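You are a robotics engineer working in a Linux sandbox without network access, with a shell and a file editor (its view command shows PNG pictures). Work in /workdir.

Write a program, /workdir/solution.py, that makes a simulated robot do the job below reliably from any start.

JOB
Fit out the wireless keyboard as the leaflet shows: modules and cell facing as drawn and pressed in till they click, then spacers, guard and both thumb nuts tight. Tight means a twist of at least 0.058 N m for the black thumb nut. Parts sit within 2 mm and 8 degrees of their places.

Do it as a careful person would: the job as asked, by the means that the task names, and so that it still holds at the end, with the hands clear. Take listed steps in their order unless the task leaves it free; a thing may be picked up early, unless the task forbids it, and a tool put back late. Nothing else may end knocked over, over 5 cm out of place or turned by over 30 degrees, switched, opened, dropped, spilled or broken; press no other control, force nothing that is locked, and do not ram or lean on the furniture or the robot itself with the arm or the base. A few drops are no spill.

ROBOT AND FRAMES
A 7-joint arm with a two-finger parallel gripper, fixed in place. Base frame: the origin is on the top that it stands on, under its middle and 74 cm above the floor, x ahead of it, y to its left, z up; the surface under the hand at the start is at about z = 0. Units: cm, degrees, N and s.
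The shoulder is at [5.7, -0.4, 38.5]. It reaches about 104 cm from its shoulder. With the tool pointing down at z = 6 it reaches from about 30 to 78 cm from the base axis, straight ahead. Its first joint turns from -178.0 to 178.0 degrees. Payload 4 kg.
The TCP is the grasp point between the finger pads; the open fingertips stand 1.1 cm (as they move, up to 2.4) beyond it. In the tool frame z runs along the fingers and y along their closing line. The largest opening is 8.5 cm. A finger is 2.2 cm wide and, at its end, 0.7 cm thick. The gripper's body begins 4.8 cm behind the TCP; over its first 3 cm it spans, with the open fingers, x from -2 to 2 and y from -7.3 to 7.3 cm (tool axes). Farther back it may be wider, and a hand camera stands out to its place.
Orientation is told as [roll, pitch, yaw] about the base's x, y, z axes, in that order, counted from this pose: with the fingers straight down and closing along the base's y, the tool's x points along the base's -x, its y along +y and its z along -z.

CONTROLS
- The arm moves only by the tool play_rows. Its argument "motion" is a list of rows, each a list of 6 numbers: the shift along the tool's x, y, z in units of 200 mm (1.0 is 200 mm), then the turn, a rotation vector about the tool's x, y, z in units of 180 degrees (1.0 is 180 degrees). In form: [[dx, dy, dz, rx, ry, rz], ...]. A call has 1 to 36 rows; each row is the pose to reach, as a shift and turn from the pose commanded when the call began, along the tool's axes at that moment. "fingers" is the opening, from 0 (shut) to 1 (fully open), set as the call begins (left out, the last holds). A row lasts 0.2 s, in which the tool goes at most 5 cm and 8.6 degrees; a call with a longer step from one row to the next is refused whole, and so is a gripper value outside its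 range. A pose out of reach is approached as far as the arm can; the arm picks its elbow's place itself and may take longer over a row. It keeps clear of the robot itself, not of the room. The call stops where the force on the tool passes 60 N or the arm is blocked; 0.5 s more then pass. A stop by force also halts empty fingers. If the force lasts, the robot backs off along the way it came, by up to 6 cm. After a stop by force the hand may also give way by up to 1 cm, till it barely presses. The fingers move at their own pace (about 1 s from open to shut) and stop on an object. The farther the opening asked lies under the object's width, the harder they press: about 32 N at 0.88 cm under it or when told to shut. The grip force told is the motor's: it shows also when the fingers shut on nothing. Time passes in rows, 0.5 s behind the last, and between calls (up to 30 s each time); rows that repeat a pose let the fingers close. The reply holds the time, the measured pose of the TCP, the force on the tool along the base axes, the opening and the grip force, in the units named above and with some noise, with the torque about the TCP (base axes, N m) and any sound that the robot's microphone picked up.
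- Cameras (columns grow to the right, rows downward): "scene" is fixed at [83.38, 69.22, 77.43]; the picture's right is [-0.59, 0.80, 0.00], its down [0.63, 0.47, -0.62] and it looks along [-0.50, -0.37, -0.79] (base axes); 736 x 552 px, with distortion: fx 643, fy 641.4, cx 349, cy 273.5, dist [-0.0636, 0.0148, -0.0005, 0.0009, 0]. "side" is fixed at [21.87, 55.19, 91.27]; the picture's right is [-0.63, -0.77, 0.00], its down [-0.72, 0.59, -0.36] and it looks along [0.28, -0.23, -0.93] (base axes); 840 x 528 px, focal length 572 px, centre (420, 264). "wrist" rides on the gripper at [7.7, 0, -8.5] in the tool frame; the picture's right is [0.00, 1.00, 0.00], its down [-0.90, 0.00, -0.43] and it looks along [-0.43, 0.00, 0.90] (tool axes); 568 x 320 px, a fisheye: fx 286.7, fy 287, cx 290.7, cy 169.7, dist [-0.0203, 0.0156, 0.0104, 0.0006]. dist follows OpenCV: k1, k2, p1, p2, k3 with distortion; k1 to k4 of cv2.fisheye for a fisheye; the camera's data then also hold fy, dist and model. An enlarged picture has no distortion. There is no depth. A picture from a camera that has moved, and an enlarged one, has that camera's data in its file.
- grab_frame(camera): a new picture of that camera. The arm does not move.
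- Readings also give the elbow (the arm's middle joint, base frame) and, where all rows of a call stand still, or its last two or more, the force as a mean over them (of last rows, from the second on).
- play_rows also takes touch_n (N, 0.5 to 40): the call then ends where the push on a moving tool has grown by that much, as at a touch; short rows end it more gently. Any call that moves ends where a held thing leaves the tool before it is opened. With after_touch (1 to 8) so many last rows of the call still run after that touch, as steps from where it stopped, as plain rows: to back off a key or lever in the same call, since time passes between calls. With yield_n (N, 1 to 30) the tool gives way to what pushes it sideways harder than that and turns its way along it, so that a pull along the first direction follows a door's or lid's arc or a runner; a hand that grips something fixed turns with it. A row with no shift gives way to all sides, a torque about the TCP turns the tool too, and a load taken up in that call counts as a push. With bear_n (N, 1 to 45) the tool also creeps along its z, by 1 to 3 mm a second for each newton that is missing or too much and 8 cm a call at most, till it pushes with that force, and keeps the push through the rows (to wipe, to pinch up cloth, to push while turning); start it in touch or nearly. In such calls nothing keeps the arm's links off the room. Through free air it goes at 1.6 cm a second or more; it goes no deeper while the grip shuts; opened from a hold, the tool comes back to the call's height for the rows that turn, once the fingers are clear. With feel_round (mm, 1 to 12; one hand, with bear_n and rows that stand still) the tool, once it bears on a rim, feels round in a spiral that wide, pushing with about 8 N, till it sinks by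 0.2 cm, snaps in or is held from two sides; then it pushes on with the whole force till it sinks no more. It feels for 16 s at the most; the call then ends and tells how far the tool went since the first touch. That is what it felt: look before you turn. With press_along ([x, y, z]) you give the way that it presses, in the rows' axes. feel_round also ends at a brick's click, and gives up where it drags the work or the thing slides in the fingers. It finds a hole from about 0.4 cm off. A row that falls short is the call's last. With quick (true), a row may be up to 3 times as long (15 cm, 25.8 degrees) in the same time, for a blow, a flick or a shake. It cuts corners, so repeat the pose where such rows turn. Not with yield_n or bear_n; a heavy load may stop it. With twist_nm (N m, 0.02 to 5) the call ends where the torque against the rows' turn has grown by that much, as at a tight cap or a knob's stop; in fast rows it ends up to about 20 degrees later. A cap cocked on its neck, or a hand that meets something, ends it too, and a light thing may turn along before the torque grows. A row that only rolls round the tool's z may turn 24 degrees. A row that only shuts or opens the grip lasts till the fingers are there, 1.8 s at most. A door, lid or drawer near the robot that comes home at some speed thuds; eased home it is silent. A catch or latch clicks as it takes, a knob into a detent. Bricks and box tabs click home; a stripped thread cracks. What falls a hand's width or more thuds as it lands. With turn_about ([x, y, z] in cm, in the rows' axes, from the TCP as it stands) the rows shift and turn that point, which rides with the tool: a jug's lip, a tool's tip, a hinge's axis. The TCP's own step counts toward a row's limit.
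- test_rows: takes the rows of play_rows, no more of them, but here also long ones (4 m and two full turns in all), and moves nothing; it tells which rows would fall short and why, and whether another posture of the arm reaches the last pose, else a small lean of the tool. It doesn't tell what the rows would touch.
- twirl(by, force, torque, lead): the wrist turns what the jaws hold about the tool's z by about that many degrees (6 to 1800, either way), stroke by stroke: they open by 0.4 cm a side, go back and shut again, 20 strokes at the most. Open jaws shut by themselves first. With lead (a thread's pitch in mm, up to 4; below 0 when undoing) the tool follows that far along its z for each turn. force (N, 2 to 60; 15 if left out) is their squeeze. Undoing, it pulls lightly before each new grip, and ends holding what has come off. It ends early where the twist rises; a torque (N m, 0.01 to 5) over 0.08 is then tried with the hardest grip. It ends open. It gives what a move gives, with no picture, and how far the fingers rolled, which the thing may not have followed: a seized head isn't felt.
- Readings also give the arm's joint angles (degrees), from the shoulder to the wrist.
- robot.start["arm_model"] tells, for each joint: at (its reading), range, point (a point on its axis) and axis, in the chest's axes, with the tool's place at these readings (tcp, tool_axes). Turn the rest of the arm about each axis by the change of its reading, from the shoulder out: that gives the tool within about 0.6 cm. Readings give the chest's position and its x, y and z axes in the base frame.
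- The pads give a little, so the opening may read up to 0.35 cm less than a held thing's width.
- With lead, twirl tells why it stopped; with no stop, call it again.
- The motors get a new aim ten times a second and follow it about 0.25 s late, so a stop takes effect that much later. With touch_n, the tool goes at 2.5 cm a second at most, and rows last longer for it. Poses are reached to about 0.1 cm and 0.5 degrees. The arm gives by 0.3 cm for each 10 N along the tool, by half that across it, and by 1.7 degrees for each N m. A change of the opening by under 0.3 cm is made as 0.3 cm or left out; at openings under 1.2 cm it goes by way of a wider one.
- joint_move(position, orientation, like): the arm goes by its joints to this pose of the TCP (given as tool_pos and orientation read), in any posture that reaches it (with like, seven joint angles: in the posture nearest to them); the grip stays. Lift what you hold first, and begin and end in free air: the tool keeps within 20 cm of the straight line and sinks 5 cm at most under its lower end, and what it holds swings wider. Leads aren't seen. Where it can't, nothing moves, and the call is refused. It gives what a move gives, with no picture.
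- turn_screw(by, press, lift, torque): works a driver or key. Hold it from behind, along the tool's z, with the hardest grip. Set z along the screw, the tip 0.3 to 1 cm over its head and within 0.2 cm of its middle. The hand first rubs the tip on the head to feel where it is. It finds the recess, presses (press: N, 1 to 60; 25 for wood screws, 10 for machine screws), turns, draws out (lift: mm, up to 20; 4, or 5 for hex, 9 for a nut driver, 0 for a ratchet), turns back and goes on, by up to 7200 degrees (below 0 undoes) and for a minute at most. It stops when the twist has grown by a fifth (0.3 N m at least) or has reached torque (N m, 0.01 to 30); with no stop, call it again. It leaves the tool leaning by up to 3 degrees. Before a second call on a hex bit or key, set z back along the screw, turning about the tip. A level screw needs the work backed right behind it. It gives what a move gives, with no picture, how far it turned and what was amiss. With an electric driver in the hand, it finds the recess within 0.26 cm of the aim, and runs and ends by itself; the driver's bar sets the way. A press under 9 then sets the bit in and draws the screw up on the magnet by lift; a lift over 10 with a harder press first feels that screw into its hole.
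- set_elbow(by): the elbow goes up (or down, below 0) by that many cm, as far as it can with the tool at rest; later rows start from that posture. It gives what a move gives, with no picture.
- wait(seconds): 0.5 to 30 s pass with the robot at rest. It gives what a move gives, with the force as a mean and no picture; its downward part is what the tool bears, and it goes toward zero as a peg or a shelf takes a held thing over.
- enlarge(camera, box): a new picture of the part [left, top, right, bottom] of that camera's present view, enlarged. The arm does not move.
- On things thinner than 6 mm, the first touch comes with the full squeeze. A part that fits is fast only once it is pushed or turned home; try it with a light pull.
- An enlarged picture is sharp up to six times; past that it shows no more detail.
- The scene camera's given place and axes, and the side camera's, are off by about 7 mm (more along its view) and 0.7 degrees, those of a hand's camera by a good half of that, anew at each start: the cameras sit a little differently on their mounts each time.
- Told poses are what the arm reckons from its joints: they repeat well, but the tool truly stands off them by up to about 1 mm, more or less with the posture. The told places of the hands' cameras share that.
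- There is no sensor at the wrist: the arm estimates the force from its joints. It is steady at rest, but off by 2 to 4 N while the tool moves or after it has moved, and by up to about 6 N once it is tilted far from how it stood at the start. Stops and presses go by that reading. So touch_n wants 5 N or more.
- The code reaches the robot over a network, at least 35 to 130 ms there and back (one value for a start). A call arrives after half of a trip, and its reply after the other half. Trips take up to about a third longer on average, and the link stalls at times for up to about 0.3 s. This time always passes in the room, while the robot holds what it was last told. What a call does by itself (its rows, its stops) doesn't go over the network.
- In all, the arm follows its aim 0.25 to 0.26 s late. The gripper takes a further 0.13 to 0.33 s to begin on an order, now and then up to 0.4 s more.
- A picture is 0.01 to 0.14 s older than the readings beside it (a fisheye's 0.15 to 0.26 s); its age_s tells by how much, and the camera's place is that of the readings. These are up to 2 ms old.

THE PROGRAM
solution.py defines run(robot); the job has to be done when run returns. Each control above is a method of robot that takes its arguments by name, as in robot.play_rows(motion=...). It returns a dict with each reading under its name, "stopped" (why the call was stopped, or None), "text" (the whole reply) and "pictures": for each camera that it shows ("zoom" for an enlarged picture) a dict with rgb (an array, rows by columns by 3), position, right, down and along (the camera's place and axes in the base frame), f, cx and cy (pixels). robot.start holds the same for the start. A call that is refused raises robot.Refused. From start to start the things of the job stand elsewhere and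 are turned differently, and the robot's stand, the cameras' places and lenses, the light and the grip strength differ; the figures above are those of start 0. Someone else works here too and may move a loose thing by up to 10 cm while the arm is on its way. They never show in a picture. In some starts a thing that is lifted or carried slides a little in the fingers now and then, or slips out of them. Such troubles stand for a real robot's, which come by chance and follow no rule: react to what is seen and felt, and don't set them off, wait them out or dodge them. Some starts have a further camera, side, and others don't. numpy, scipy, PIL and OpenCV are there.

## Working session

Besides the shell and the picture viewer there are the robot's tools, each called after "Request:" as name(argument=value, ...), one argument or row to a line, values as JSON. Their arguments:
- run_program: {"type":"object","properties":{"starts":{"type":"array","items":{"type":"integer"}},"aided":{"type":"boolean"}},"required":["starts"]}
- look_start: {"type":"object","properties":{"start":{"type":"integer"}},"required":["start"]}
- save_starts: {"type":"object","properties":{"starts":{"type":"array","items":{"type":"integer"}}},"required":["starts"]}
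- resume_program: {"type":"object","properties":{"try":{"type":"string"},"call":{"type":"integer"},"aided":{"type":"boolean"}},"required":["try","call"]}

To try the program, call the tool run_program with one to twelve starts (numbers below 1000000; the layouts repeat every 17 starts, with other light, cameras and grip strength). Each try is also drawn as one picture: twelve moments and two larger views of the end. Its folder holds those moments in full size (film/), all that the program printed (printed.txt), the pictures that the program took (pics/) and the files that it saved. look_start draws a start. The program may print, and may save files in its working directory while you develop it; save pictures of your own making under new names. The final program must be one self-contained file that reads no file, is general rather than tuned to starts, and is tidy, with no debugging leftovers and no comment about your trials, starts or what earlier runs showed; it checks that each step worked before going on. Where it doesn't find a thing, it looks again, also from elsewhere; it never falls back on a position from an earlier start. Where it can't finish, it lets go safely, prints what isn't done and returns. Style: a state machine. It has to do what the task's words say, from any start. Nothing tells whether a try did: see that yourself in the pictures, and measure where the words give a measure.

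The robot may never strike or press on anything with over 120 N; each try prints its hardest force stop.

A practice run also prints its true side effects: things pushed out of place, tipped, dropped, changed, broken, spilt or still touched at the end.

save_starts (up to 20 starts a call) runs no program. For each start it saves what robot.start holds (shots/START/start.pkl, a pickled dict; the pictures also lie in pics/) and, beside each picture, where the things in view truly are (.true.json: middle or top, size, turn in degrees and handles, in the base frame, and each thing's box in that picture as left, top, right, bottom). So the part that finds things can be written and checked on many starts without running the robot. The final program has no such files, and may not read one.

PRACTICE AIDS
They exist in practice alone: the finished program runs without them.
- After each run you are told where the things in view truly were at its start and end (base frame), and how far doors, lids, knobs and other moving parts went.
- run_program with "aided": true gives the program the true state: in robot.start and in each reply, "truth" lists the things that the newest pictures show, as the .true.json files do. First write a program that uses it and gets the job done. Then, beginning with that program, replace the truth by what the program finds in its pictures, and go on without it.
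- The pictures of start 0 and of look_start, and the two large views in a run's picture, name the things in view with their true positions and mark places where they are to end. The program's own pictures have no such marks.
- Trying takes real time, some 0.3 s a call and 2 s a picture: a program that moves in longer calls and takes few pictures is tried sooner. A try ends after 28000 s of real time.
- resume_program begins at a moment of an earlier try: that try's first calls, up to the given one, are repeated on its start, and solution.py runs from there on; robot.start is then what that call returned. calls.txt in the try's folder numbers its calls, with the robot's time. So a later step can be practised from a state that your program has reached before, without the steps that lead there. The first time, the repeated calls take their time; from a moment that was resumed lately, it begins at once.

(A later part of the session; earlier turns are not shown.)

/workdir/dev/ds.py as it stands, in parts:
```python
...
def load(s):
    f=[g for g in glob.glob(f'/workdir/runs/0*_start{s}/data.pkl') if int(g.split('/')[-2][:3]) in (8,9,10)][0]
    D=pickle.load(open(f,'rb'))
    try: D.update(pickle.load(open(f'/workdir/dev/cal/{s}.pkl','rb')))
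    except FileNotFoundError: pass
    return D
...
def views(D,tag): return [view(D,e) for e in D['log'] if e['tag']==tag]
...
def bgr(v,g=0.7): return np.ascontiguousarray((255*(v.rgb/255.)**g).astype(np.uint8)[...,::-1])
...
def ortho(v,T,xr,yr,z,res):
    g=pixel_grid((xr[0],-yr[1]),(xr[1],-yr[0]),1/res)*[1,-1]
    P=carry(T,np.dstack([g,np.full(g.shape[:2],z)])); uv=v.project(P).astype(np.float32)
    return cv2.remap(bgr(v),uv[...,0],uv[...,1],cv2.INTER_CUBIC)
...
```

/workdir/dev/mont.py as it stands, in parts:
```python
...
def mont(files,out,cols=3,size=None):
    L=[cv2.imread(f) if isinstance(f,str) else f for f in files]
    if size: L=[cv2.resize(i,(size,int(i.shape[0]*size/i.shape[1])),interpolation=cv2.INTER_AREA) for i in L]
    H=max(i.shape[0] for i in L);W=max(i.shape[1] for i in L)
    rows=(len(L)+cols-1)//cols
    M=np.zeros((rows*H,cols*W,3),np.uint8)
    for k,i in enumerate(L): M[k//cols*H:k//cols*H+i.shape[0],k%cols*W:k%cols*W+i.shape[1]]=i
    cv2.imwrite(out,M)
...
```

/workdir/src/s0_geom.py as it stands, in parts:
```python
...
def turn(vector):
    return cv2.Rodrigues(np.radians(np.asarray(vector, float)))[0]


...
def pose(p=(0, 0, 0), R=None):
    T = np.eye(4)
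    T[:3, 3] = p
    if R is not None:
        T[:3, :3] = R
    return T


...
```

```bash
cd /workdir; cat src/s3_arm.py src/s4_plan.py
```

```text
# ---------------------------------------------------------------- the arm

HOME = np.diag([-1.0, 1.0, -1.0])
FULL_OPENING = 8.5
PAD_WIDTH, PAD_THICKNESS, PAD_LENGTH = 2.2, 0.72, 3.75


def tip_depth(opening):
    """How far the fingertips stand beyond the TCP."""
    return np.sqrt(5.71 ** 2 - (opening / 2 - 0.53) ** 2) - 3.285


def finger_boxes(opening):
    """The pads, their backs and the links, as spans along the tool's axes."""
    tip, y = tip_depth(opening), opening / 2
    one = [(span(PAD_WIDTH / 2), (y, y + PAD_THICKNESS), (tip - PAD_LENGTH, tip)),
           (span(0.75), (y + PAD_THICKNESS, y + 1.35), (tip - PAD_LENGTH, tip - 0.55)),
           (span(1.9), (y, y + 1.6), (tip - 7.0, tip - PAD_LENGTH)),
           (span(1.4), (y + 1.6, y + 3.4), (tip - 7.0, tip - PAD_LENGTH))]
    return one + [(x, (-b, -a), z) for x, (a, b), z in one]


HAND_BODY = np.vstack([skin(span(2.0), span(7.5), (-9.6, -4.7), 1.5), rod(3.9, np.arange(-27, -9, 2.0), 12),
                       skin((-5.5, -3.0), span(2.2), (-12.4, -8.2), 1.5), skin((6.3, 9.8), span(1.5), (-11.7, -8.1), 1.2),
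                       skin((3.3, 7.8), span(5.0), (-17.2, -13.8), 2.0)])


def finger_points(opening):
    return np.vstack([skin(*spans, 0.3 if k % 4 < 2 else 1.0) for k, spans in enumerate(finger_boxes(opening))])


class Kinematics:
    def __init__(self, start):
        model, chest = start["arm_model"], pose(start["chest position"], np.array(start["chest axes"]).T)
        self.at, (self.low, self.high) = np.array(model["at"]), np.array(model["range"]).T
        self.points, self.axes = carry(chest, model["point"]), unit(np.array(model["axis"]) @ chest[:3, :3].T)
        self.tool = chest @ pose(model["tcp"], np.array(model["tool_axes"]).T)
        self.wrist = carry(inverse(self.tool), self.points[5])
        self.shoulder = self.points[1]
        self.upper, self.fore = norm(self.points[3] - self.points[1]), norm(self.points[5] - self.points[3])

    def forward(self, q):
        """The tool's pose, and a point on each joint's axis with its direction."""
        T, points, axes = np.eye(4), [], []
        for point, axis, change in zip(self.points, self.axes, q - self.at):
            points.append(T[:3, :3] @ point + T[:3, 3])
            axes.append(T[:3, :3] @ axis)
            R = turn(axis * change)
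            T = T @ pose(point - R @ point, R)
        return T @ self.tool, np.array(points), np.array(axes)

    def stretch(self, T):
        """The share of the arm's length that this pose takes up."""
        return norm(carry(T, self.wrist) - self.shoulder) / (self.upper + self.fore)

    def postures(self, T, swings=(0, 20, -20, 45, -45)):
        """Joint angles for the pose, with the elbow up or swung aside by the third joint."""
        wrist = carry(T, self.wrist)
        out = wrist - self.shoulder
        cosine = (out @ out - self.upper ** 2 - self.fore ** 2) / (2 * self.upper * self.fore)
        if not -0.8 < cosine < 0.95:
            return
        bend = np.degrees(np.arccos(cosine))
        lean = angle(out, Z) - heading([self.upper + self.fore * cosine, self.fore * np.sqrt(1 - cosine ** 2)])
        for swing in swings:
            q = np.array([heading(out), lean, swing, bend, 0, 0, 0])
            for _ in range(12):
                straight, points, axes = self.forward(q)
                if norm(wrist - points[5]) < 0.1:
                    break
                J = np.radians(np.cross(axes, points[5] - points))[[0, 1, 3]].T
                q[[0, 1, 3]] += np.clip(np.linalg.lstsq(J, wrist - points[5], rcond=None)[0], -25, 25)
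            else:
                continue
            frame = np.array([np.cross(axes[5], axes[4]), axes[5], axes[4]])
            M = frame @ T[:3, :3] @ straight[:3, :3].T @ frame.T
            first, middle = heading(M[:2, 2]), angle(M[:, 2], Z)
            last = heading((turn(-Y * middle) @ turn(-Z * first) @ M)[:, 0])
            for ends in ([first, middle, last], [first + 180, -middle, last + 180]):
                angles = wrap(np.r_[q[:4], ends])
                if self.slack(angles) > 3:
                    yield angles

    def slack(self, q):
        return np.minimum(q - self.low, self.high - q).min()

    def links(self, q):
        """The tool's pose, and points along the middle of the upper arm, the forearm and the wrist."""
        T, points, _ = self.forward(q)
        chain = points[[1, 3, 5, 6]]
        return T, np.vstack([np.linspace(a, b, 8) for a, b in zip(chain, chain[1:])])


class Arm:
    """The robot's controls in terms of poses, with its newest readings."""

    def __init__(self, robot):
        self.robot = robot
        self.note(robot.start)

    def note(self, reply):
        self.pose = pose(reply["tool_pos"], Rotation.from_euler("xyz", reply["orientation"], degrees=True).as_matrix() @ HOME)
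        self.joints, self.force = np.array(reply["joint angles"]), np.array(reply["force"])
        self.opening, self.grip = reply["opening"], reply["grasp_force"]
        self.text, self.stopped = reply["text"], reply["stopped"]

    def call(self, control, **arguments):
        try:
            self.note(getattr(self.robot, control)(**arguments))
        except self.robot.Refused as refusal:
            raise Setback(f"{control} was refused: {refusal}")

    def rows(self, steps, opening=None, **options):
        """Plays shifts and turns, given along the base's axes from the present aim."""
        R = self.pose[:3, :3]
        motion = [[float(v) for v in np.r_[step[:3] @ R / 20, step[3:] @ R / 180]] for step in np.asarray(steps, float)]
        if opening is not None:
            options["fingers"] = float(np.clip(opening / FULL_OPENING, 0, 1))
        self.call("play_rows", motion=motion, **options)

    def shift(self, shift, spin=(0, 0, 0), pace=1.5, rest=0, **options):
        """A straight move by at most pace for each row, then rows that stand still."""
        count = int(np.clip(np.ceil(max(norm(shift) / pace, norm(spin) / 6)), 1, 36 - rest))
        shares = np.r_[np.arange(1, count + 1) / count, np.ones(rest)]
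        self.rows(shares[:, None] * np.r_[shift, spin], **options)

    def line(self, T, **options):
        step = gap(self.pose, T)
        self.shift(step[:3], step[3:], **options)

    def swing(self, T, q):
        orientation = Rotation.from_matrix(T[:3, :3] @ HOME).as_euler("xyz", degrees=True)
        self.call("joint_move", position=T[:3, 3].tolist(), orientation=orientation.tolist(), like=q.tolist())

    def fingers(self, opening):
        self.rows(np.zeros((3, 6)), opening=opening)

    def wait(self, seconds=0.5):
        self.call("wait", seconds=seconds)


# ---------------------------------------------------------------- moving about

class Room:
    """What stands where, for keeping clear of it."""

    def __init__(self):
        self.things = {"stand": (STAND, np.eye(4))}
        self.table = 0.0

    def clearance(self, points, skip=(), table=True):
        least = points[:, 2].min() - self.table if table else 5.0
        for name, (shape, T) in self.things.items():
            if name not in skip:
                local = carry(inverse(T), points)
                local = local[((local > shape.corners.min(0) - 8) & (local < shape.corners.max(0) + 8)).all(1)]
                if len(local):
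                    least = min(least, shape.distance(local).min())
        return least

    def in_sight(self, eye, points, skip=()):
        rays = unit(points - eye)
        return all((shape.cast(carry(inverse(T), eye), rays @ T[:3, :3])[1] > norm(points - eye) - 0.3).all()
                   for name, (shape, T) in self.things.items() if name not in skip)


class Pilot:
    """Takes the hand from one free pose to another."""

    def __init__(self, arm, kinematics, room):
        self.arm, self.kinematics, self.room = arm, kinematics, room
        self.load = np.zeros((0, 3))
        self.hub = None

    def hand(self):
        fingers = [skin(*spans, 1.5) for spans in finger_boxes(self.arm.opening)]
        return np.vstack([HAND_BODY, self.load] + fingers)

    def posture(self, T, near=None, slack=6):
        """The best joint angles for the pose that keep the arm off the room, or None."""
        def cost(q):
            travel = 0 if near is None else 0.15 * np.abs(q - near).max()
            return abs(q[2]) + 0.5 * abs(q[4]) + 2 * max(0, 25 - abs(q[5])) + 2 * max(0, 20 - self.kinematics.slack(q)) + travel

        for q in sorted(self.kinematics.postures(T), key=cost):
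            if self.kinematics.slack(q) > slack and self.room.clearance(self.kinematics.links(q)[1], ("stand",)) > 6:
                return q
        return None

    def passable(self, a, b, hand, margin):
        """Whether the joints may run evenly from a to b."""
        start, end = self.kinematics.forward(a)[0][:3, 3], self.kinematics.forward(b)[0][:3, 3]
        for share in np.linspace(0, 1, int(np.abs(b - a)[:6].max() / 2 + abs(b - a)[6] / 8) + 3)[1:-1]:
            T, links = self.kinematics.links(a + (b - a) * share)
            if T[2, 3] < min(start[2], end[2]) - 4 or norm(T[:3, 3] - start - (end - start) * share) > 18:
                return False
            if self.room.clearance(carry(T, hand)) < margin or self.room.clearance(links, ("stand",)) < 5.5:
                return False
        return True

    def raised(self, T, q, height):
        """A pose that much higher, drawn in toward the shoulder if need be, with its posture."""
        inward = unit((self.kinematics.shoulder - T[:3, 3]) * [1, 1, 0])
        for pull in (0, 3, 7):
            higher = nudged(T, Z * height + inward * pull)
            options = list(self.kinematics.postures(higher, (q[2],)))
            if options:
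                return [(higher, min(options, key=lambda o: np.abs(o - q).max()))]
        return []

    def routes(self, T, q):
        here, now = self.arm.pose, self.arm.joints
        yield []
        for height in (4, 9, 16):
            leave, arrive = self.raised(here, now, height), self.raised(T, q, height)
            yield from (arrive, leave, leave + arrive)
        for height, share in itertools.product((0, 6, 14, 24), (0.5, 0, 1) if self.hub is not None else ()):
            middle = self.hub.copy()
            middle[6] = now[6] + (q[6] - now[6]) * share
            yield self.raised(here, now, height) * (height > 0) + [(self.kinematics.forward(middle)[0], middle)] \
                + self.raised(T, q, height) * (height > 0)

    def travel(self, T, q=None):
        q = self.posture(T, self.arm.joints) if q is None else q
        if q is None:
            raise Setback("a pose is out of reach")
        hand = self.hand()
        margin = min(2.0, 0.7 * min(self.room.clearance(carry(end, hand)) for end in (self.arm.pose, T)))
        for route in self.routes(T, q):
            stops = [self.arm.joints] + [angles for _, angles in route] + [q]
            if all(self.passable(a, b, hand, margin) for a, b in zip(stops, stops[1:])):
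                for stop in route + [(T, q)]:
                    self.arm.swing(*stop)
                    if self.arm.stopped or norm(gap(self.arm.pose, stop[0])[:3]) > 1:
                        raise Setback(f"the arm did not arrive: {self.arm.stopped}")
                return
        raise Setback("there is no free way to a pose")
```

```bash
cd /workdir; cat src/s5_eyes.py dev/collect.py dev/ds.py dev/t2.py dev/t8.py
```

```text
# ---------------------------------------------------------------- looking

class Eyes:
    """Aims the cameras, and learns how they truly sit on their mounts."""

    def __init__(self, robot, arm, pilot, room):
        self.robot, self.arm, self.pilot, self.room = robot, arm, pilot, room
        self.lenses = robot.start["pictures"]
        self.corrections = {camera: np.eye(4) for camera in self.lenses}
        self.mount = inverse(arm.pose) @ View(self.lenses["wrist"], np.eye(4)).told

    def enlarge(self, camera, corners):
        try:
            picture = self.robot.enlarge(camera=camera, box=[int(round(c)) for c in corners])["pictures"]["zoom"]
        except self.robot.Refused as refusal:
            raise Setback(f"no picture: {refusal}")
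        return View(picture, self.corrections[camera])

    def overview(self, camera="scene"):
        return self.enlarge(camera, (0, 0, *self.lenses[camera]["rgb"].shape[1::-1]))

    def snap(self, point, radius):
        """A picture from the hand of what lies within radius of the point."""
        lens = self.lenses["wrist"]
        size = np.array(lens["rgb"].shape[1::-1])
        local = carry(inverse(self.arm.pose @ self.mount @ self.corrections["wrist"]), point)
        middle = unit(local[:2]) * np.radians(angle(local, Z)) * lens["f"] + [lens["cx"], lens["cy"]]
        half = np.clip(lens["f"] * np.arctan(radius / norm(local)), 47, size.min() / 2)
        middle = np.clip(middle, half, size - half)
        view = self.enlarge("wrist", np.r_[middle - half, middle + half])
        fingers = Shape([("black", box(*spans)) for spans in finger_boxes(self.arm.opening)], 10)
        view.masks = [(fingers, self.arm.pose)]
        return view

    def stance(self, point, R, distance, up=0.0, aside=0.0):
        """The hand's pose from which the point appears that many degrees off the picture's middle."""
        sight = self.mount[:3, :3] @ turn([up, aside, 0]) @ Z
        return pose(point - R @ (self.mount[:3, 3] + sight * distance), R)

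    def look(self, point, radius, distance=19.0, unlike=(), slope=(24, 44), apart=65, skip=()):
        """Goes to the handiest place that shows the point, from a side unlike that of the views given."""
        hand, options = self.pilot.hand(), []
        offsets = list(itertools.product((4, 15), (0, -18, 18))) if radius < 0.3 * distance else [(4, 0)]
        for azimuth, pitch, (up, aside) in itertools.product(range(0, 360, 20), (-15, 0, 15, 30, 50), offsets):
            T = self.stance(point, hand_axes(azimuth, pitch), distance, up, aside)
            back = carry(T, self.mount[:3, 3]) - point
            if slope[0] <= angle(back, Z) <= slope[1] and 0.38 < self.pilot.kinematics.stretch(T) < 0.98 \
                    and all(abs(wrap(heading(back) - heading(view.eye - point))) >= apart for view in unlike):
                step = gap(self.arm.pose, T)
                options.append((norm(step[3:]) + 2 * norm(step[:3]) + abs(pitch), T, point + back))
        best = []
        for _, T, eye in sorted(options, key=lambda option: option[0]):
            if self.room.in_sight(eye, point[None], skip) and self.room.clearance(carry(T, hand)) > 2:
                q = self.pilot.posture(T, self.arm.joints)
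                if q is not None:
                    best.append((np.abs(q - self.arm.joints).max() + abs(q[2]), T, q))
                    if len(best) == 6:
                        break
        if not best:
            raise Setback("there is no place to look from")
        self.pilot.travel(*min(best, key=lambda option: option[0])[1:])
        return self.snap(point, radius)

    def find_board(self, camera):
        """The kit's rough pose, from the green of the board round the keyboard."""
        view, step = self.overview(camera), 0.5
        ground = pixel_grid((-30, -100), (125, 125), step)
        red, green, blue = np.moveaxis(view.image + 8, 2, 0)
        pixels = view.project(np.dstack([ground, np.full(ground.shape[:2], BOARD_TOP)])).astype(np.float32)
        greenness = np.where((green > 1.2 * red) & (green > 1.02 * blue), 1, -1).astype(np.float32)
        seen = cv2.remap(greenness, pixels[..., 0], pixels[..., 1], cv2.INTER_LINEAR)
        patch, best = pixel_grid((-36, -36), (36.1, 36.1), step), (-np.inf, None)
        for yaw in range(0, 360, 2):
            x, y = np.moveaxis(patch @ turn(Z * yaw)[:2, :2], 2, 0)
            x = np.abs(x)
            expected = 2.0 * ((x < 29) & (np.abs(y) < 11.5)) - ((x < 32) & (np.abs(y) < 14.5))
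            expected[(x < 11) & (y > -11.5) & (y < 2.8)] = -1
            expected[(x < 11) & (y > 5) & (y < 12)] = 0
            _, score, _, at = cv2.minMaxLoc(cv2.matchTemplate(seen, np.float32(expected / np.abs(expected).sum()), cv2.TM_CCORR))
            if score > best[0]:
                best = score, pose([*(ground[at[1], at[0]] + 36), 0], turn(Z * yaw))
        if best[0] < 0.45:
            raise Setback(f"the {camera} camera does not show the kit board")
        return best[1]

    def calibrate(self, kit):
        """Views the keyboard from several sides; that gives both its pose and the hand camera's true mount."""
        yaw, sightings = heading(kit[:3, 0]), []
        stances = [(-90, 0, 30)] + [(azimuth, pitch, 21) for azimuth, pitch in
                                    ((-90, -22), (-30, 0), (30, 0), (90, 0), (150, 0), (180, -20), (-150, 0), (-90, 45))]
        while stances:
            middle = carry(kit, [0, ROW, DECK])
            poses = [self.stance(middle, hand_axes(yaw + azimuth, pitch), distance, 6) for azimuth, pitch, distance in stances]
            postures = [self.pilot.posture(T, self.arm.joints) for T in poses]
            k = int(np.argmin([np.inf if q is None else abs(q - self.arm.joints).max() for q in postures])) if sightings else 0
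            stances.pop(k)
            if postures[k] is None or self.room.clearance(carry(poses[k], self.pilot.hand())) < 2:
                continue
            self.pilot.travel(poses[k], postures[k])
            view = self.snap(middle, 8.5 if sightings else 15)
            rough, alike = slide_onto(KEYBOARD, kit, view, 2 if sightings else 7)
            fit = Fit(KEYBOARD, rough, [view], (10, 8, 6, 4, 3, 2), (1, 1, 1, 2, 2, 4))
            print("calib", round(alike, 2), round(fit.support, 2), fit.pose[:3, 3].round(2), self.arm.joints)
            if alike > 0.4 and fit.support > 0.4:
                kit = kit if sightings else level(fit.pose, 0)
                sightings.append((view, fit))
        if len(sightings) < 5:
            raise Setback("the keyboard was not made out from enough sides")
        return self.solve_mount(sightings, kit)

    def solve_mount(self, sightings, kit):
        play = np.diag(np.square([0.03, 0.03, 0.03, 0.06, 0.06, 0.06]))
        weights = [np.linalg.cholesky(np.linalg.inv(np.linalg.inv(fit.certainty) + play)).T for _, fit in sightings]

        def unpack(x):
            return pose(x[:3], turn(x[3:6])), nudged(kit, x[6:9], Z * x[9])

        def errors(x):
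            correction, true_kit = unpack(x)
            return np.concatenate([W @ gap(view.told @ correction @ inverse(view.pose) @ fit.pose, true_kit)
                                   for W, (view, fit) in zip(weights, sightings)] + [x[:6] / 0.5, [unpack(x)[1][2, 3] / 0.1]])

        solved = least_squares(errors, np.zeros(10), loss="soft_l1")
        print("mount", solved.x.round(3), np.abs(solved.fun).max().round(1), solved.fun.std().round(2))
        self.corrections["wrist"], kit = unpack(solved.x)
        return kit

import pickle,time
np.set_printoptions(precision=3,suppress=True,linewidth=200)
def run(robot):
    arm=Arm(robot); kin=Kinematics(robot.start); room=Room(); pilot=Pilot(arm,kin,room); eyes=Eyes(robot,arm,pilot,room)
    log=[]; tag=['']; truth={}
    for t in robot.start['truth']: truth[t['name']+str(t['centre'])]=t
    orig=robot.enlarge
    class Wrap:
        Refused=robot.Refused
        def enlarge(s,**kw):
            r=orig(**kw); p=dict(r['pictures']['zoom']); p['rgb']=cv2.imencode('.png',p['rgb'])[1]
            log.append(dict(tag=tag[0],cam=kw['camera'],pic=p,tool=arm.pose.copy(),opening=arm.opening,q=arm.joints,truth=r['truth']))
            for t in r['truth']:
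                if not any(o['name']==t['name'] and norm(np.array(o['centre'])-t['centre'])<0.5 for o in truth.values()): truth[t['name']+str(t['centre'])]=t; print('NEW',t['name'],t['centre'])
            return r
    eyes.robot=Wrap()
    tag[0]='scene'; kit=eyes.find_board('scene')
    def furnish(kit): room.things.update(fixtures=(FIXTURES,kit),keyboard=(KEYBOARD,kit),leaflet=(LEAFLET_ZONE,kit))
    furnish(kit)
    arm.shift(Z*(37-arm.pose[2,3]),pace=3)
    yaw=heading(kit[:3,0])
    T=pose(carry(kit,[0,-4,36]),hand_axes(yaw-90)); pilot.hub=pilot.posture(nudged(T,Z*-8)); pilot.travel(T)
    tag[0]='calib'; kit=eyes.calibrate(kit); furnish(kit); print('kit',kit[:3,3],heading(kit[:3,0]))
    tag[0]='scene2'; eyes.overview('scene')
    tag[0]='fingers'; pilot.travel(pose(carry(kit,[0,-16,12]),hand_axes(yaw-90))); arm.fingers(2.0); eyes.snap(carry(arm.pose,[0,0,1.0]),2.6); arm.fingers(8.5)
    tag[0]='leaflet'; pilot.travel(eyes.stance(carry(kit,[0,19,5]),hand_axes(yaw-90,-22),45,0)); eyes.snap(carry(kit,[0,19,5]),40); eyes.snap(carry(kit,[8,19,5]),9)
    V=[]
    tag[0]='guard'
    for k in range(2): V.append(eyes.look(carry(kit,[0,8.5,2]),12,26,V,apart=40))
    for side,names in ((-1,('blue','red','purple','green cell')),(1,('brass','black'))):
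        V=[]; tag[0]=f'survey{side}'
        for k in range(2):
            try: V.append(eyes.look(carry(kit,[side*22,0,1]),19,38,V,slope=(10,35),apart=50))
            except Setback as e: print('FAIL survey',side,e)
        for t in list(truth.values()):
            if t['name'].startswith(names):
                V=[]; tag[0]=t
                for k in range(3):
                    t0=time.time()
                    try: V.append(eyes.look(np.array(t['centre']),3.4,19,V,skip=('leaflet',)))
                    except Setback as e: print('FAIL',t['name'],k,e)
    pickle.dump(dict(log=log,kit=kit,corr=eyes.corrections['wrist'],truth=list(truth.values()),mount=eyes.mount),open('data.pkl','wb'))
import glob,pickle,sys,time
for _f in sorted(glob.glob('/workdir/src/s*.py')): exec(compile(open(_f).read(),_f,'exec'))
sys.path.insert(0,'/workdir/dev'); from mont import mont
np.set_printoptions(precision=3,suppress=True,linewidth=200)
def load(s):
    f=[g for g in glob.glob(f'/workdir/runs/0*_start{s}/data.pkl') if int(g.split('/')[-2][:3]) in (8,9,10)][0]
    D=pickle.load(open(f,'rb'))
    try: D.update(pickle.load(open(f'/workdir/dev/cal/{s}.pkl','rb')))
    except FileNotFoundError: pass
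    return D
def view(D,e,corr=None):
    p=dict(e['pic']); p['rgb']=cv2.imdecode(p['rgb'],1)
    v=View(p,(D['corr'] if corr is None else corr) if e['cam']=='wrist' else np.eye(4),D.get('white',np.ones(3))); v.rgb=p['rgb']; v.tool=e['tool']
    if e['cam']=='wrist': v.masks=[(Shape([("black", box(*spans)) for spans in finger_boxes(e['opening'])], 10),e['tool'])]
    return v
def views(D,tag): return [view(D,e) for e in D['log'] if e['tag']==tag]
def parts(D):
    out=[]
    for e in D['log']:
        if isinstance(e['tag'],dict) and e['tag'] not in out: out.append(e['tag'])
    return out
def bgr(v,g=0.7): return np.ascontiguousarray((255*(v.rgb/255.)**g).astype(np.uint8)[...,::-1])
def overlay(shape,T,v,z=1,crop=None,im=None,col=(0,255,255)):
    i,uv,n=outline(shape,T,v)
    if im is None: im=cv2.resize(bgr(v),None,fx=z,fy=z,interpolation=cv2.INTER_CUBIC)
    for q in (uv+.5)*z-.5: cv2.circle(im,(int(round(q[0]*16)),int(round(q[1]*16))),10,col,-1,cv2.LINE_AA,4)
    if crop:
        c=(v.project(T[:3,3])*z).astype(int); c=np.clip(c,crop//2,np.array(im.shape[1::-1])-crop//2); im=im[c[1]-crop//2:c[1]+crop//2,c[0]-crop//2:c[0]+crop//2]
    return im
def ortho(v,T,xr,yr,z,res):
    g=pixel_grid((xr[0],-yr[1]),(xr[1],-yr[0]),1/res)*[1,-1]
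    P=carry(T,np.dstack([g,np.full(g.shape[:2],z)])); uv=v.project(P).astype(np.float32)
    return cv2.remap(bgr(v),uv[...,0],uv[...,1],cv2.INTER_CUBIC)
KIND={'blue':'blue','red':'red','purple':'purple','green':'cell','brass':'spacer','black':'nut'}
def kind(t): return KIND[t['name'].split()[0]]
exec(open('/workdir/dev/ds.py').read())
def solve(views,fits,kit,corr):
    play = np.diag(np.square([0.03, 0.03, 0.03, 0.06, 0.06, 0.06]))
    best=max(f.support for f in fits)
    S=[(v,f) for v,f in zip(views,fits) if f.support>0.85*best]
    weights = [np.linalg.cholesky(np.linalg.inv(np.linalg.inv(fit.certainty) + play)).T for _, fit in S]
    def unpack(x): return pose(x[:3], turn(x[3:6])), nudged(kit, x[6:9], Z * x[9])
    def errors(x):
        correction, true_kit = unpack(x)
        return np.concatenate([W @ gap(view.told @ correction @ inverse(view.pose) @ fit.pose, true_kit) for W, (view, fit) in zip(weights, S)] + [x[:6] / 0.5, [unpack(x)[1][2, 3] / 0.1]])
    s=least_squares(errors,np.zeros(10),loss='soft_l1')
    return (*unpack(s.x),s)
for st in range(17):
    D=load(st); V=views(D,'calib'); kit=D['kit']; corr=D['corr']
    for reaches in ((10,8,6,4,3,2),(5,3,2)):
        fits=[Fit(KEYBOARD,kit,[v],reaches,(.3,.3,.3,1,1,1)) for v in V]
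        corr,kit,s=solve(V,fits,kit,corr)
        for v in V: v.pose=v.told@corr
    print(st,s.x[:6],kit[:3,3],round(heading(kit[:3,0]),2),np.abs(s.fun).max().round(1),s.fun.std().round(2),np.array([f.support for f in fits]).round(2))
    pickle.dump(dict(kit=kit,corr=corr),open(f'/workdir/dev/cal/{st}.pkl','wb'))
exec(open('/workdir/dev/ds.py').read())
rng=np.random.default_rng(1)
MARKS=dict(blue=[1.5*Y,-1.5*Y,X],red=[1.5*Y,-1.5*Y,X],purple=[1.5*Y,-1.5*Y,X],cell=[2*Y,-2*Y],spacer=[Z,-Z],nut=[Z,-Z])
RESTS=dict(blue=[Z,-Z],red=[Z,-Z],purple=[Z,-Z],cell=[],spacer=[Z,-Z],nut=[Z,-Z])
for k in sys.argv[1].split(','):
  t0=time.time(); pat=Pattern(SHAPES[k],MARKS[k]); print(k,'pattern',time.time()-t0,len(pat.spots)); ims=[]; out={}
  for st in range(17):
    D=load(st)
    for t in parts(D):
        if kind(t)!=k: continue
        V=views(D,t)[:int(sys.argv[2])]; c=np.array(t['centre'])+rng.normal(size=3)*0.25; t0=time.time()
        n=8000; R=Rotation.random(n,random_state=0).as_matrix(); tt=c+rng.normal(size=(n,3))*0.3
        H=search(pat,V,R,tt); t1=time.time()
        F=[]
        for m,T in H:
            F.append(Fit(SHAPES[k],T,V,(12,8,6,4,3,2)))
            for up in RESTS[k]:
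                u=T[:3,:3]@up
                if angle(u,Z)<35:
                    T2=pose(T[:3,3],righting(u)@T[:3,:3])
                    f=Fit(SHAPES[k],T2,V,(12,8,6,4),(1,1,1,.1,.1,20)); F.append(Fit(SHAPES[k],f.pose,V,(4,3,2)))
        f=max(F,key=lambda f:f.support); T=f.pose; out[st,str(t['centre'])]=T
        e=(t['tilt']-angle(T[:3,2],Z)) if k!='cell' else angle(T[:3,1],Z)-90
        print(st,'tilt',t['tilt'],'err',round(e),'yaw',round(wrap(heading(T[:3,1])-90-t['yaw'])),(T[:3,3]-t['centre']).round(2),[round(float(m),1) for m,_ in H],np.array([f.support for f in F]).round(2),round(t1-t0,1),round(time.time()-t1,1))
        ims+=[cv2.resize(overlay(SHAPES[k],T,v,1,400),(240,240),interpolation=cv2.INTER_AREA) for v in V[:2]]
  mont(ims,f'/workdir/v/{k}.png',8); pickle.dump(out,open(f'/workdir/dev/cal/{k}.pkl','wb'))
```

```bash
cd /workdir; cat > dev/t11.py <<'E'
exec(open('/workdir/dev/ds.py').read())
ims=[]
for st in (1,16):
    D=load(st)
    V=views(D,'leaflet'); ims+= [bgr(v) for v in V]
    print([v.rgb.shape for v in V])
    for t in D['truth']: print(t)
mont([cv2.resize(i,(640,640*i.shape[0]//i.shape[1])) for i in ims],'/workdir/v/a.png',2)
E
export OMP_NUM_THREADS=1 OPENBLAS_NUM_THREADS=1; python dev/t11.py; cat dev/mont.py
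```

```text
[(568, 568, 3), (568, 568, 3)]
{'name': 'clear guard plate', 'centre': [45.0, 24.7, 1.9], 'size': [20.4, 5.4, 0.3], 'yaw': 180.0, 'tilt': 0, 'foot_top_z': [1.7, 2.0]}
{'name': 'brass spacer', 'centre': [27.9, 22.9, 2.0], 'size': [1.2, 1.0, 2.0], 'yaw': 25.0, 'tilt': 0, 'foot_top_z': [1.0, 3.0]}
{'name': 'brass spacer', 'centre': [20.6, 41.6, 2.0], 'size': [1.2, 1.0, 2.0], 'yaw': 60.0, 'tilt': 0, 'foot_top_z': [1.0, 3.0]}
{'name': 'blue controller module', 'centre': [65.1, 42.6, 1.6], 'size': [1.8, 3.4, 1.3], 'yaw': -6.0, 'tilt': 0, 'foot_top_z': [1.0, 2.3]}
{'name': 'red radio module', 'centre': [59.3, 23.9, 1.6], 'size': [1.6, 2.8, 1.2], 'yaw': 10.0, 'tilt': 0, 'foot_top_z': [1.0, 2.2]}
{'name': 'purple display module', 'centre': [70.6, 41.0, 1.6], 'size': [1.4, 3.8, 1.2], 'yaw': 88.0, 'tilt': 0, 'foot_top_z': [1.0, 2.2]}
{'name': 'green cell', 'centre': [59.4, 36.9, 1.7], 'size': [1.4, 5.0, 1.4], 'yaw': 11.0, 'tilt': 0, 'foot_top_z': [1.0, 2.4]}
{'name': 'black thumb nut', 'centre': [29.1, 43.0, 1.7], 'size': [1.6, 1.6, 1.3], 'yaw': 169.0, 'tilt': 0, 'foot_top_z': [1.0, 2.3]}
{'name': 'black thumb nut', 'centre': [21.6, 32.4, 1.7], 'size': [1.6, 1.6, 1.3], 'yaw': 159.0, 'tilt': 0, 'foot_top_z': [1.0, 2.3]}
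{'name': 'leaflet', 'centre': [53.6, 6.2, 13.3], 'size': [42.0, 19.3, 26.5], 'yaw': -171.0, 'tilt': 0, 'foot_top_z': [0.0, 26.5]}
{'name': 'wireless keyboard', 'centre': [45.0, 37.4, 3.0], 'size': [20.8, 13.2, 4.1], 'yaw': 180.0, 'tilt': 0, 'foot_top_z': [1.0, 5.1]}
{'name': 'green kit board', 'centre': [45.0, 33.2, 1.0], 'size': [58.0, 23.0, 2.0], 'yaw': 180.0, 'tilt': 0, 'foot_top_z': [0.0, 2.0]}
[(568, 568, 3), (568, 568, 3)]
{'name': 'clear guard plate', 'centre': [42.2, 21.4, 1.9], 'size': [20.4, 5.4, 0.3], 'yaw': 45.0, 'tilt': 0, 'foot_top_z': [1.7, 2.0]}
{'name': 'brass spacer', 'centre': [53.8, 31.3, 2.0], 'size': [1.2, 1.0, 2.0], 'yaw': 65.0, 'tilt': 0, 'foot_top_z': [1.0, 3.0]}
{'name': 'brass spacer', 'centre': [62.5, 27.9, 2.0], 'size': [1.2, 1.0, 2.0], 'yaw': 46.0, 'tilt': 0, 'foot_top_z': [1.0, 3.0]}
{'name': 'blue controller module', 'centre': [36.8, -2.0, 1.6], 'size': [1.8, 3.4, 1.3], 'yaw': 94.0, 'tilt': 0, 'foot_top_z': [1.0, 2.3]}
{'name': 'red radio module', 'centre': [41.8, -4.7, 1.6], 'size': [1.6, 2.8, 1.2], 'yaw': -50.0, 'tilt': 0, 'foot_top_z': [1.0, 2.2]}
{'name': 'purple display module', 'centre': [33.7, -7.8, 1.6], 'size': [1.4, 3.8, 1.2], 'yaw': 166.0, 'tilt': 0, 'foot_top_z': [1.0, 2.2]}
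{'name': 'green cell', 'centre': [45.9, -0.8, 1.7], 'size': [1.4, 5.0, 1.4], 'yaw': -124.0, 'tilt': 0, 'foot_top_z': [1.0, 2.4]}
{'name': 'black thumb nut', 'centre': [67.7, 24.8, 1.7], 'size': [1.6, 1.6, 1.3], 'yaw': -55.0, 'tilt': 0, 'foot_top_z': [1.0, 2.3]}
{'name': 'black thumb nut', 'centre': [54.4, 37.5, 1.7], 'size': [1.6, 1.6, 1.3], 'yaw': -10.0, 'tilt': 0, 'foot_top_z': [1.0, 2.3]}
{'name': 'leaflet', 'centre': [26.3, 29.9, 13.3], 'size': [42.0, 19.3, 26.5], 'yaw': 45.0, 'tilt': 0, 'foot_top_z': [0.0, 26.5]}
{'name': 'green kit board', 'centre': [48.2, 15.4, 1.0], 'size': [58.0, 23.0, 2.0], 'yaw': 45.0, 'tilt': 0, 'foot_top_z': [0.0, 2.0]}
{'name': 'wireless keyboard', 'centre': [51.2, 12.5, 3.0], 'size': [20.8, 13.2, 4.1], 'yaw': 45.0, 'tilt': 0, 'foot_top_z': [1.0, 5.1]}
{'name': 'green plug', 'centre': [9.2, -28.3, 0.5], 'size': [1.0, 1.0, 4.9], 'yaw': 45.0, 'tilt': 90, 'foot_top_z': [0.0, 1.0]}
{'name': 'green cable', 'centre': [12.5, -38.7, 0.3], 'corners': [[12.5, -44.2, 0.2], [18.2, -38.6, 0.2], [10.8, -29.9, 0.5], [3.8, -37.0, 0.5]], 'top_z': 0.5}
{'name': 'second keyboard half', 'centre': [-2.5, -24.0, 2.1], 'size': [13.0, 10.0, 4.1], 'yaw': 45.0, 'tilt': 0, 'foot_top_z': [0.0, 4.1]}
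import sys,cv2,numpy as np,glob
def mont(files,out,cols=3,size=None):
    L=[cv2.imread(f) if isinstance(f,str) else f for f in files]
    if size: L=[cv2.resize(i,(size,int(i.shape[0]*size/i.shape[1])),interpolation=cv2.INTER_AREA) for i in L]
    H=max(i.shape[0] for i in L);W=max(i.shape[1] for i in L)
    rows=(len(L)+cols-1)//cols
    M=np.zeros((rows*H,cols*W,3),np.uint8)
    for k,i in enumerate(L): M[k//cols*H:k//cols*H+i.shape[0],k%cols*W:k%cols*W+i.shape[1]]=i
    cv2.imwrite(out,M)
if __name__=='__main__':
    run=glob.glob(f'/workdir/runs/{int(sys.argv[1]):03d}_*')[0]
    ids=[]
    for t in sys.argv[2].split(','):
        if '-' in t: a,b=t.split('-'); ids+=list(range(int(a),int(b)+1))
        else: ids.append(int(t))
    al=sorted([f for f in glob.glob(f'{run}/pics/*.png') if '/000_' not in f],key=lambda f:int(f.split('/')[-1].split('_')[0])); fs=[al[i] for i in ids if i<len(al)]
    mont(fs,'/workdir/v/a.png',int(sys.argv[3]) if len(sys.argv)>3 else 3,int(sys.argv[4]) if len(sys.argv)>4 else None)
```

View /workdir/v/a.png

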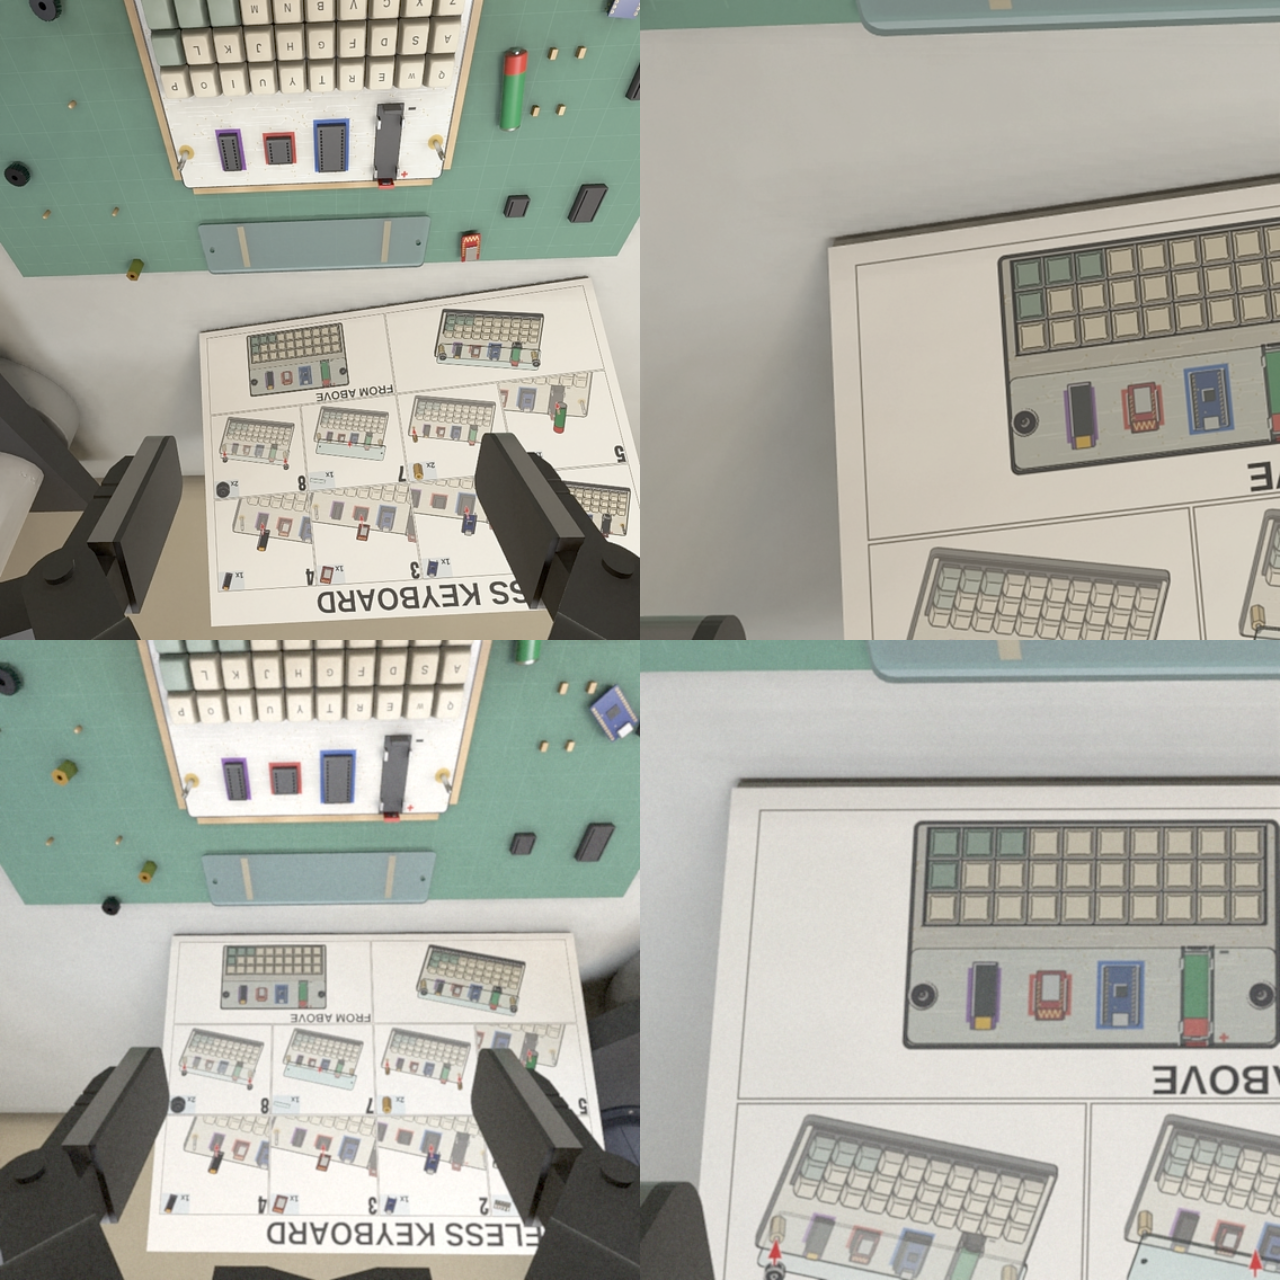

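View /workdir/start0/pics/000_scene.png

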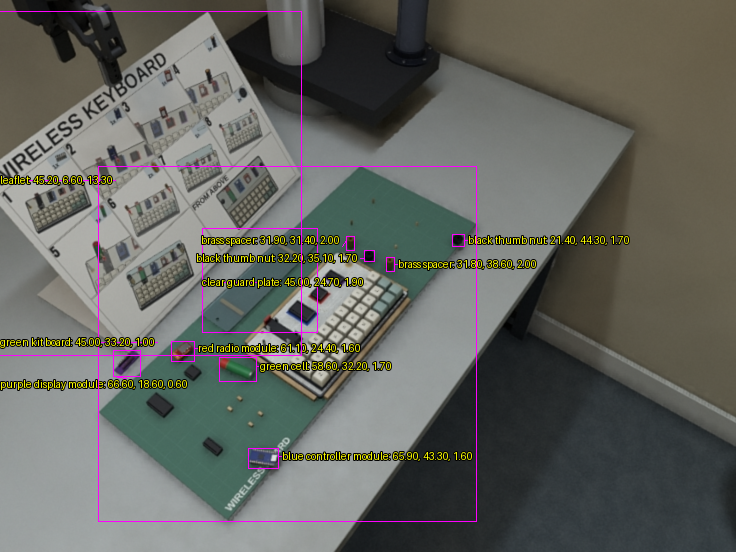

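```bash
cd /workdir; cat > dev/t11.py <<'E'
exec(open('/workdir/dev/ds.py').read())
ims=[]
for st in range(17):
    D=load(st)
    V=views(D,'leaflet'); t=[t for t in D['truth'] if t['name']=='leaflet'][0]
    L=pose([*t['centre'][:2],0],turn(Z*t['yaw']))@pose([0,-9.65,0.3],turn(X*60))
    ims.append(ortho(V[0],L,(1,20),(0,11),0,18))
mont(ims,'/workdir/v/a.png',4)
E
export OMP_NUM_THREADS=1 OPENBLAS_NUM_THREADS=1; python dev/t11.py
```

```text
(no output)
```

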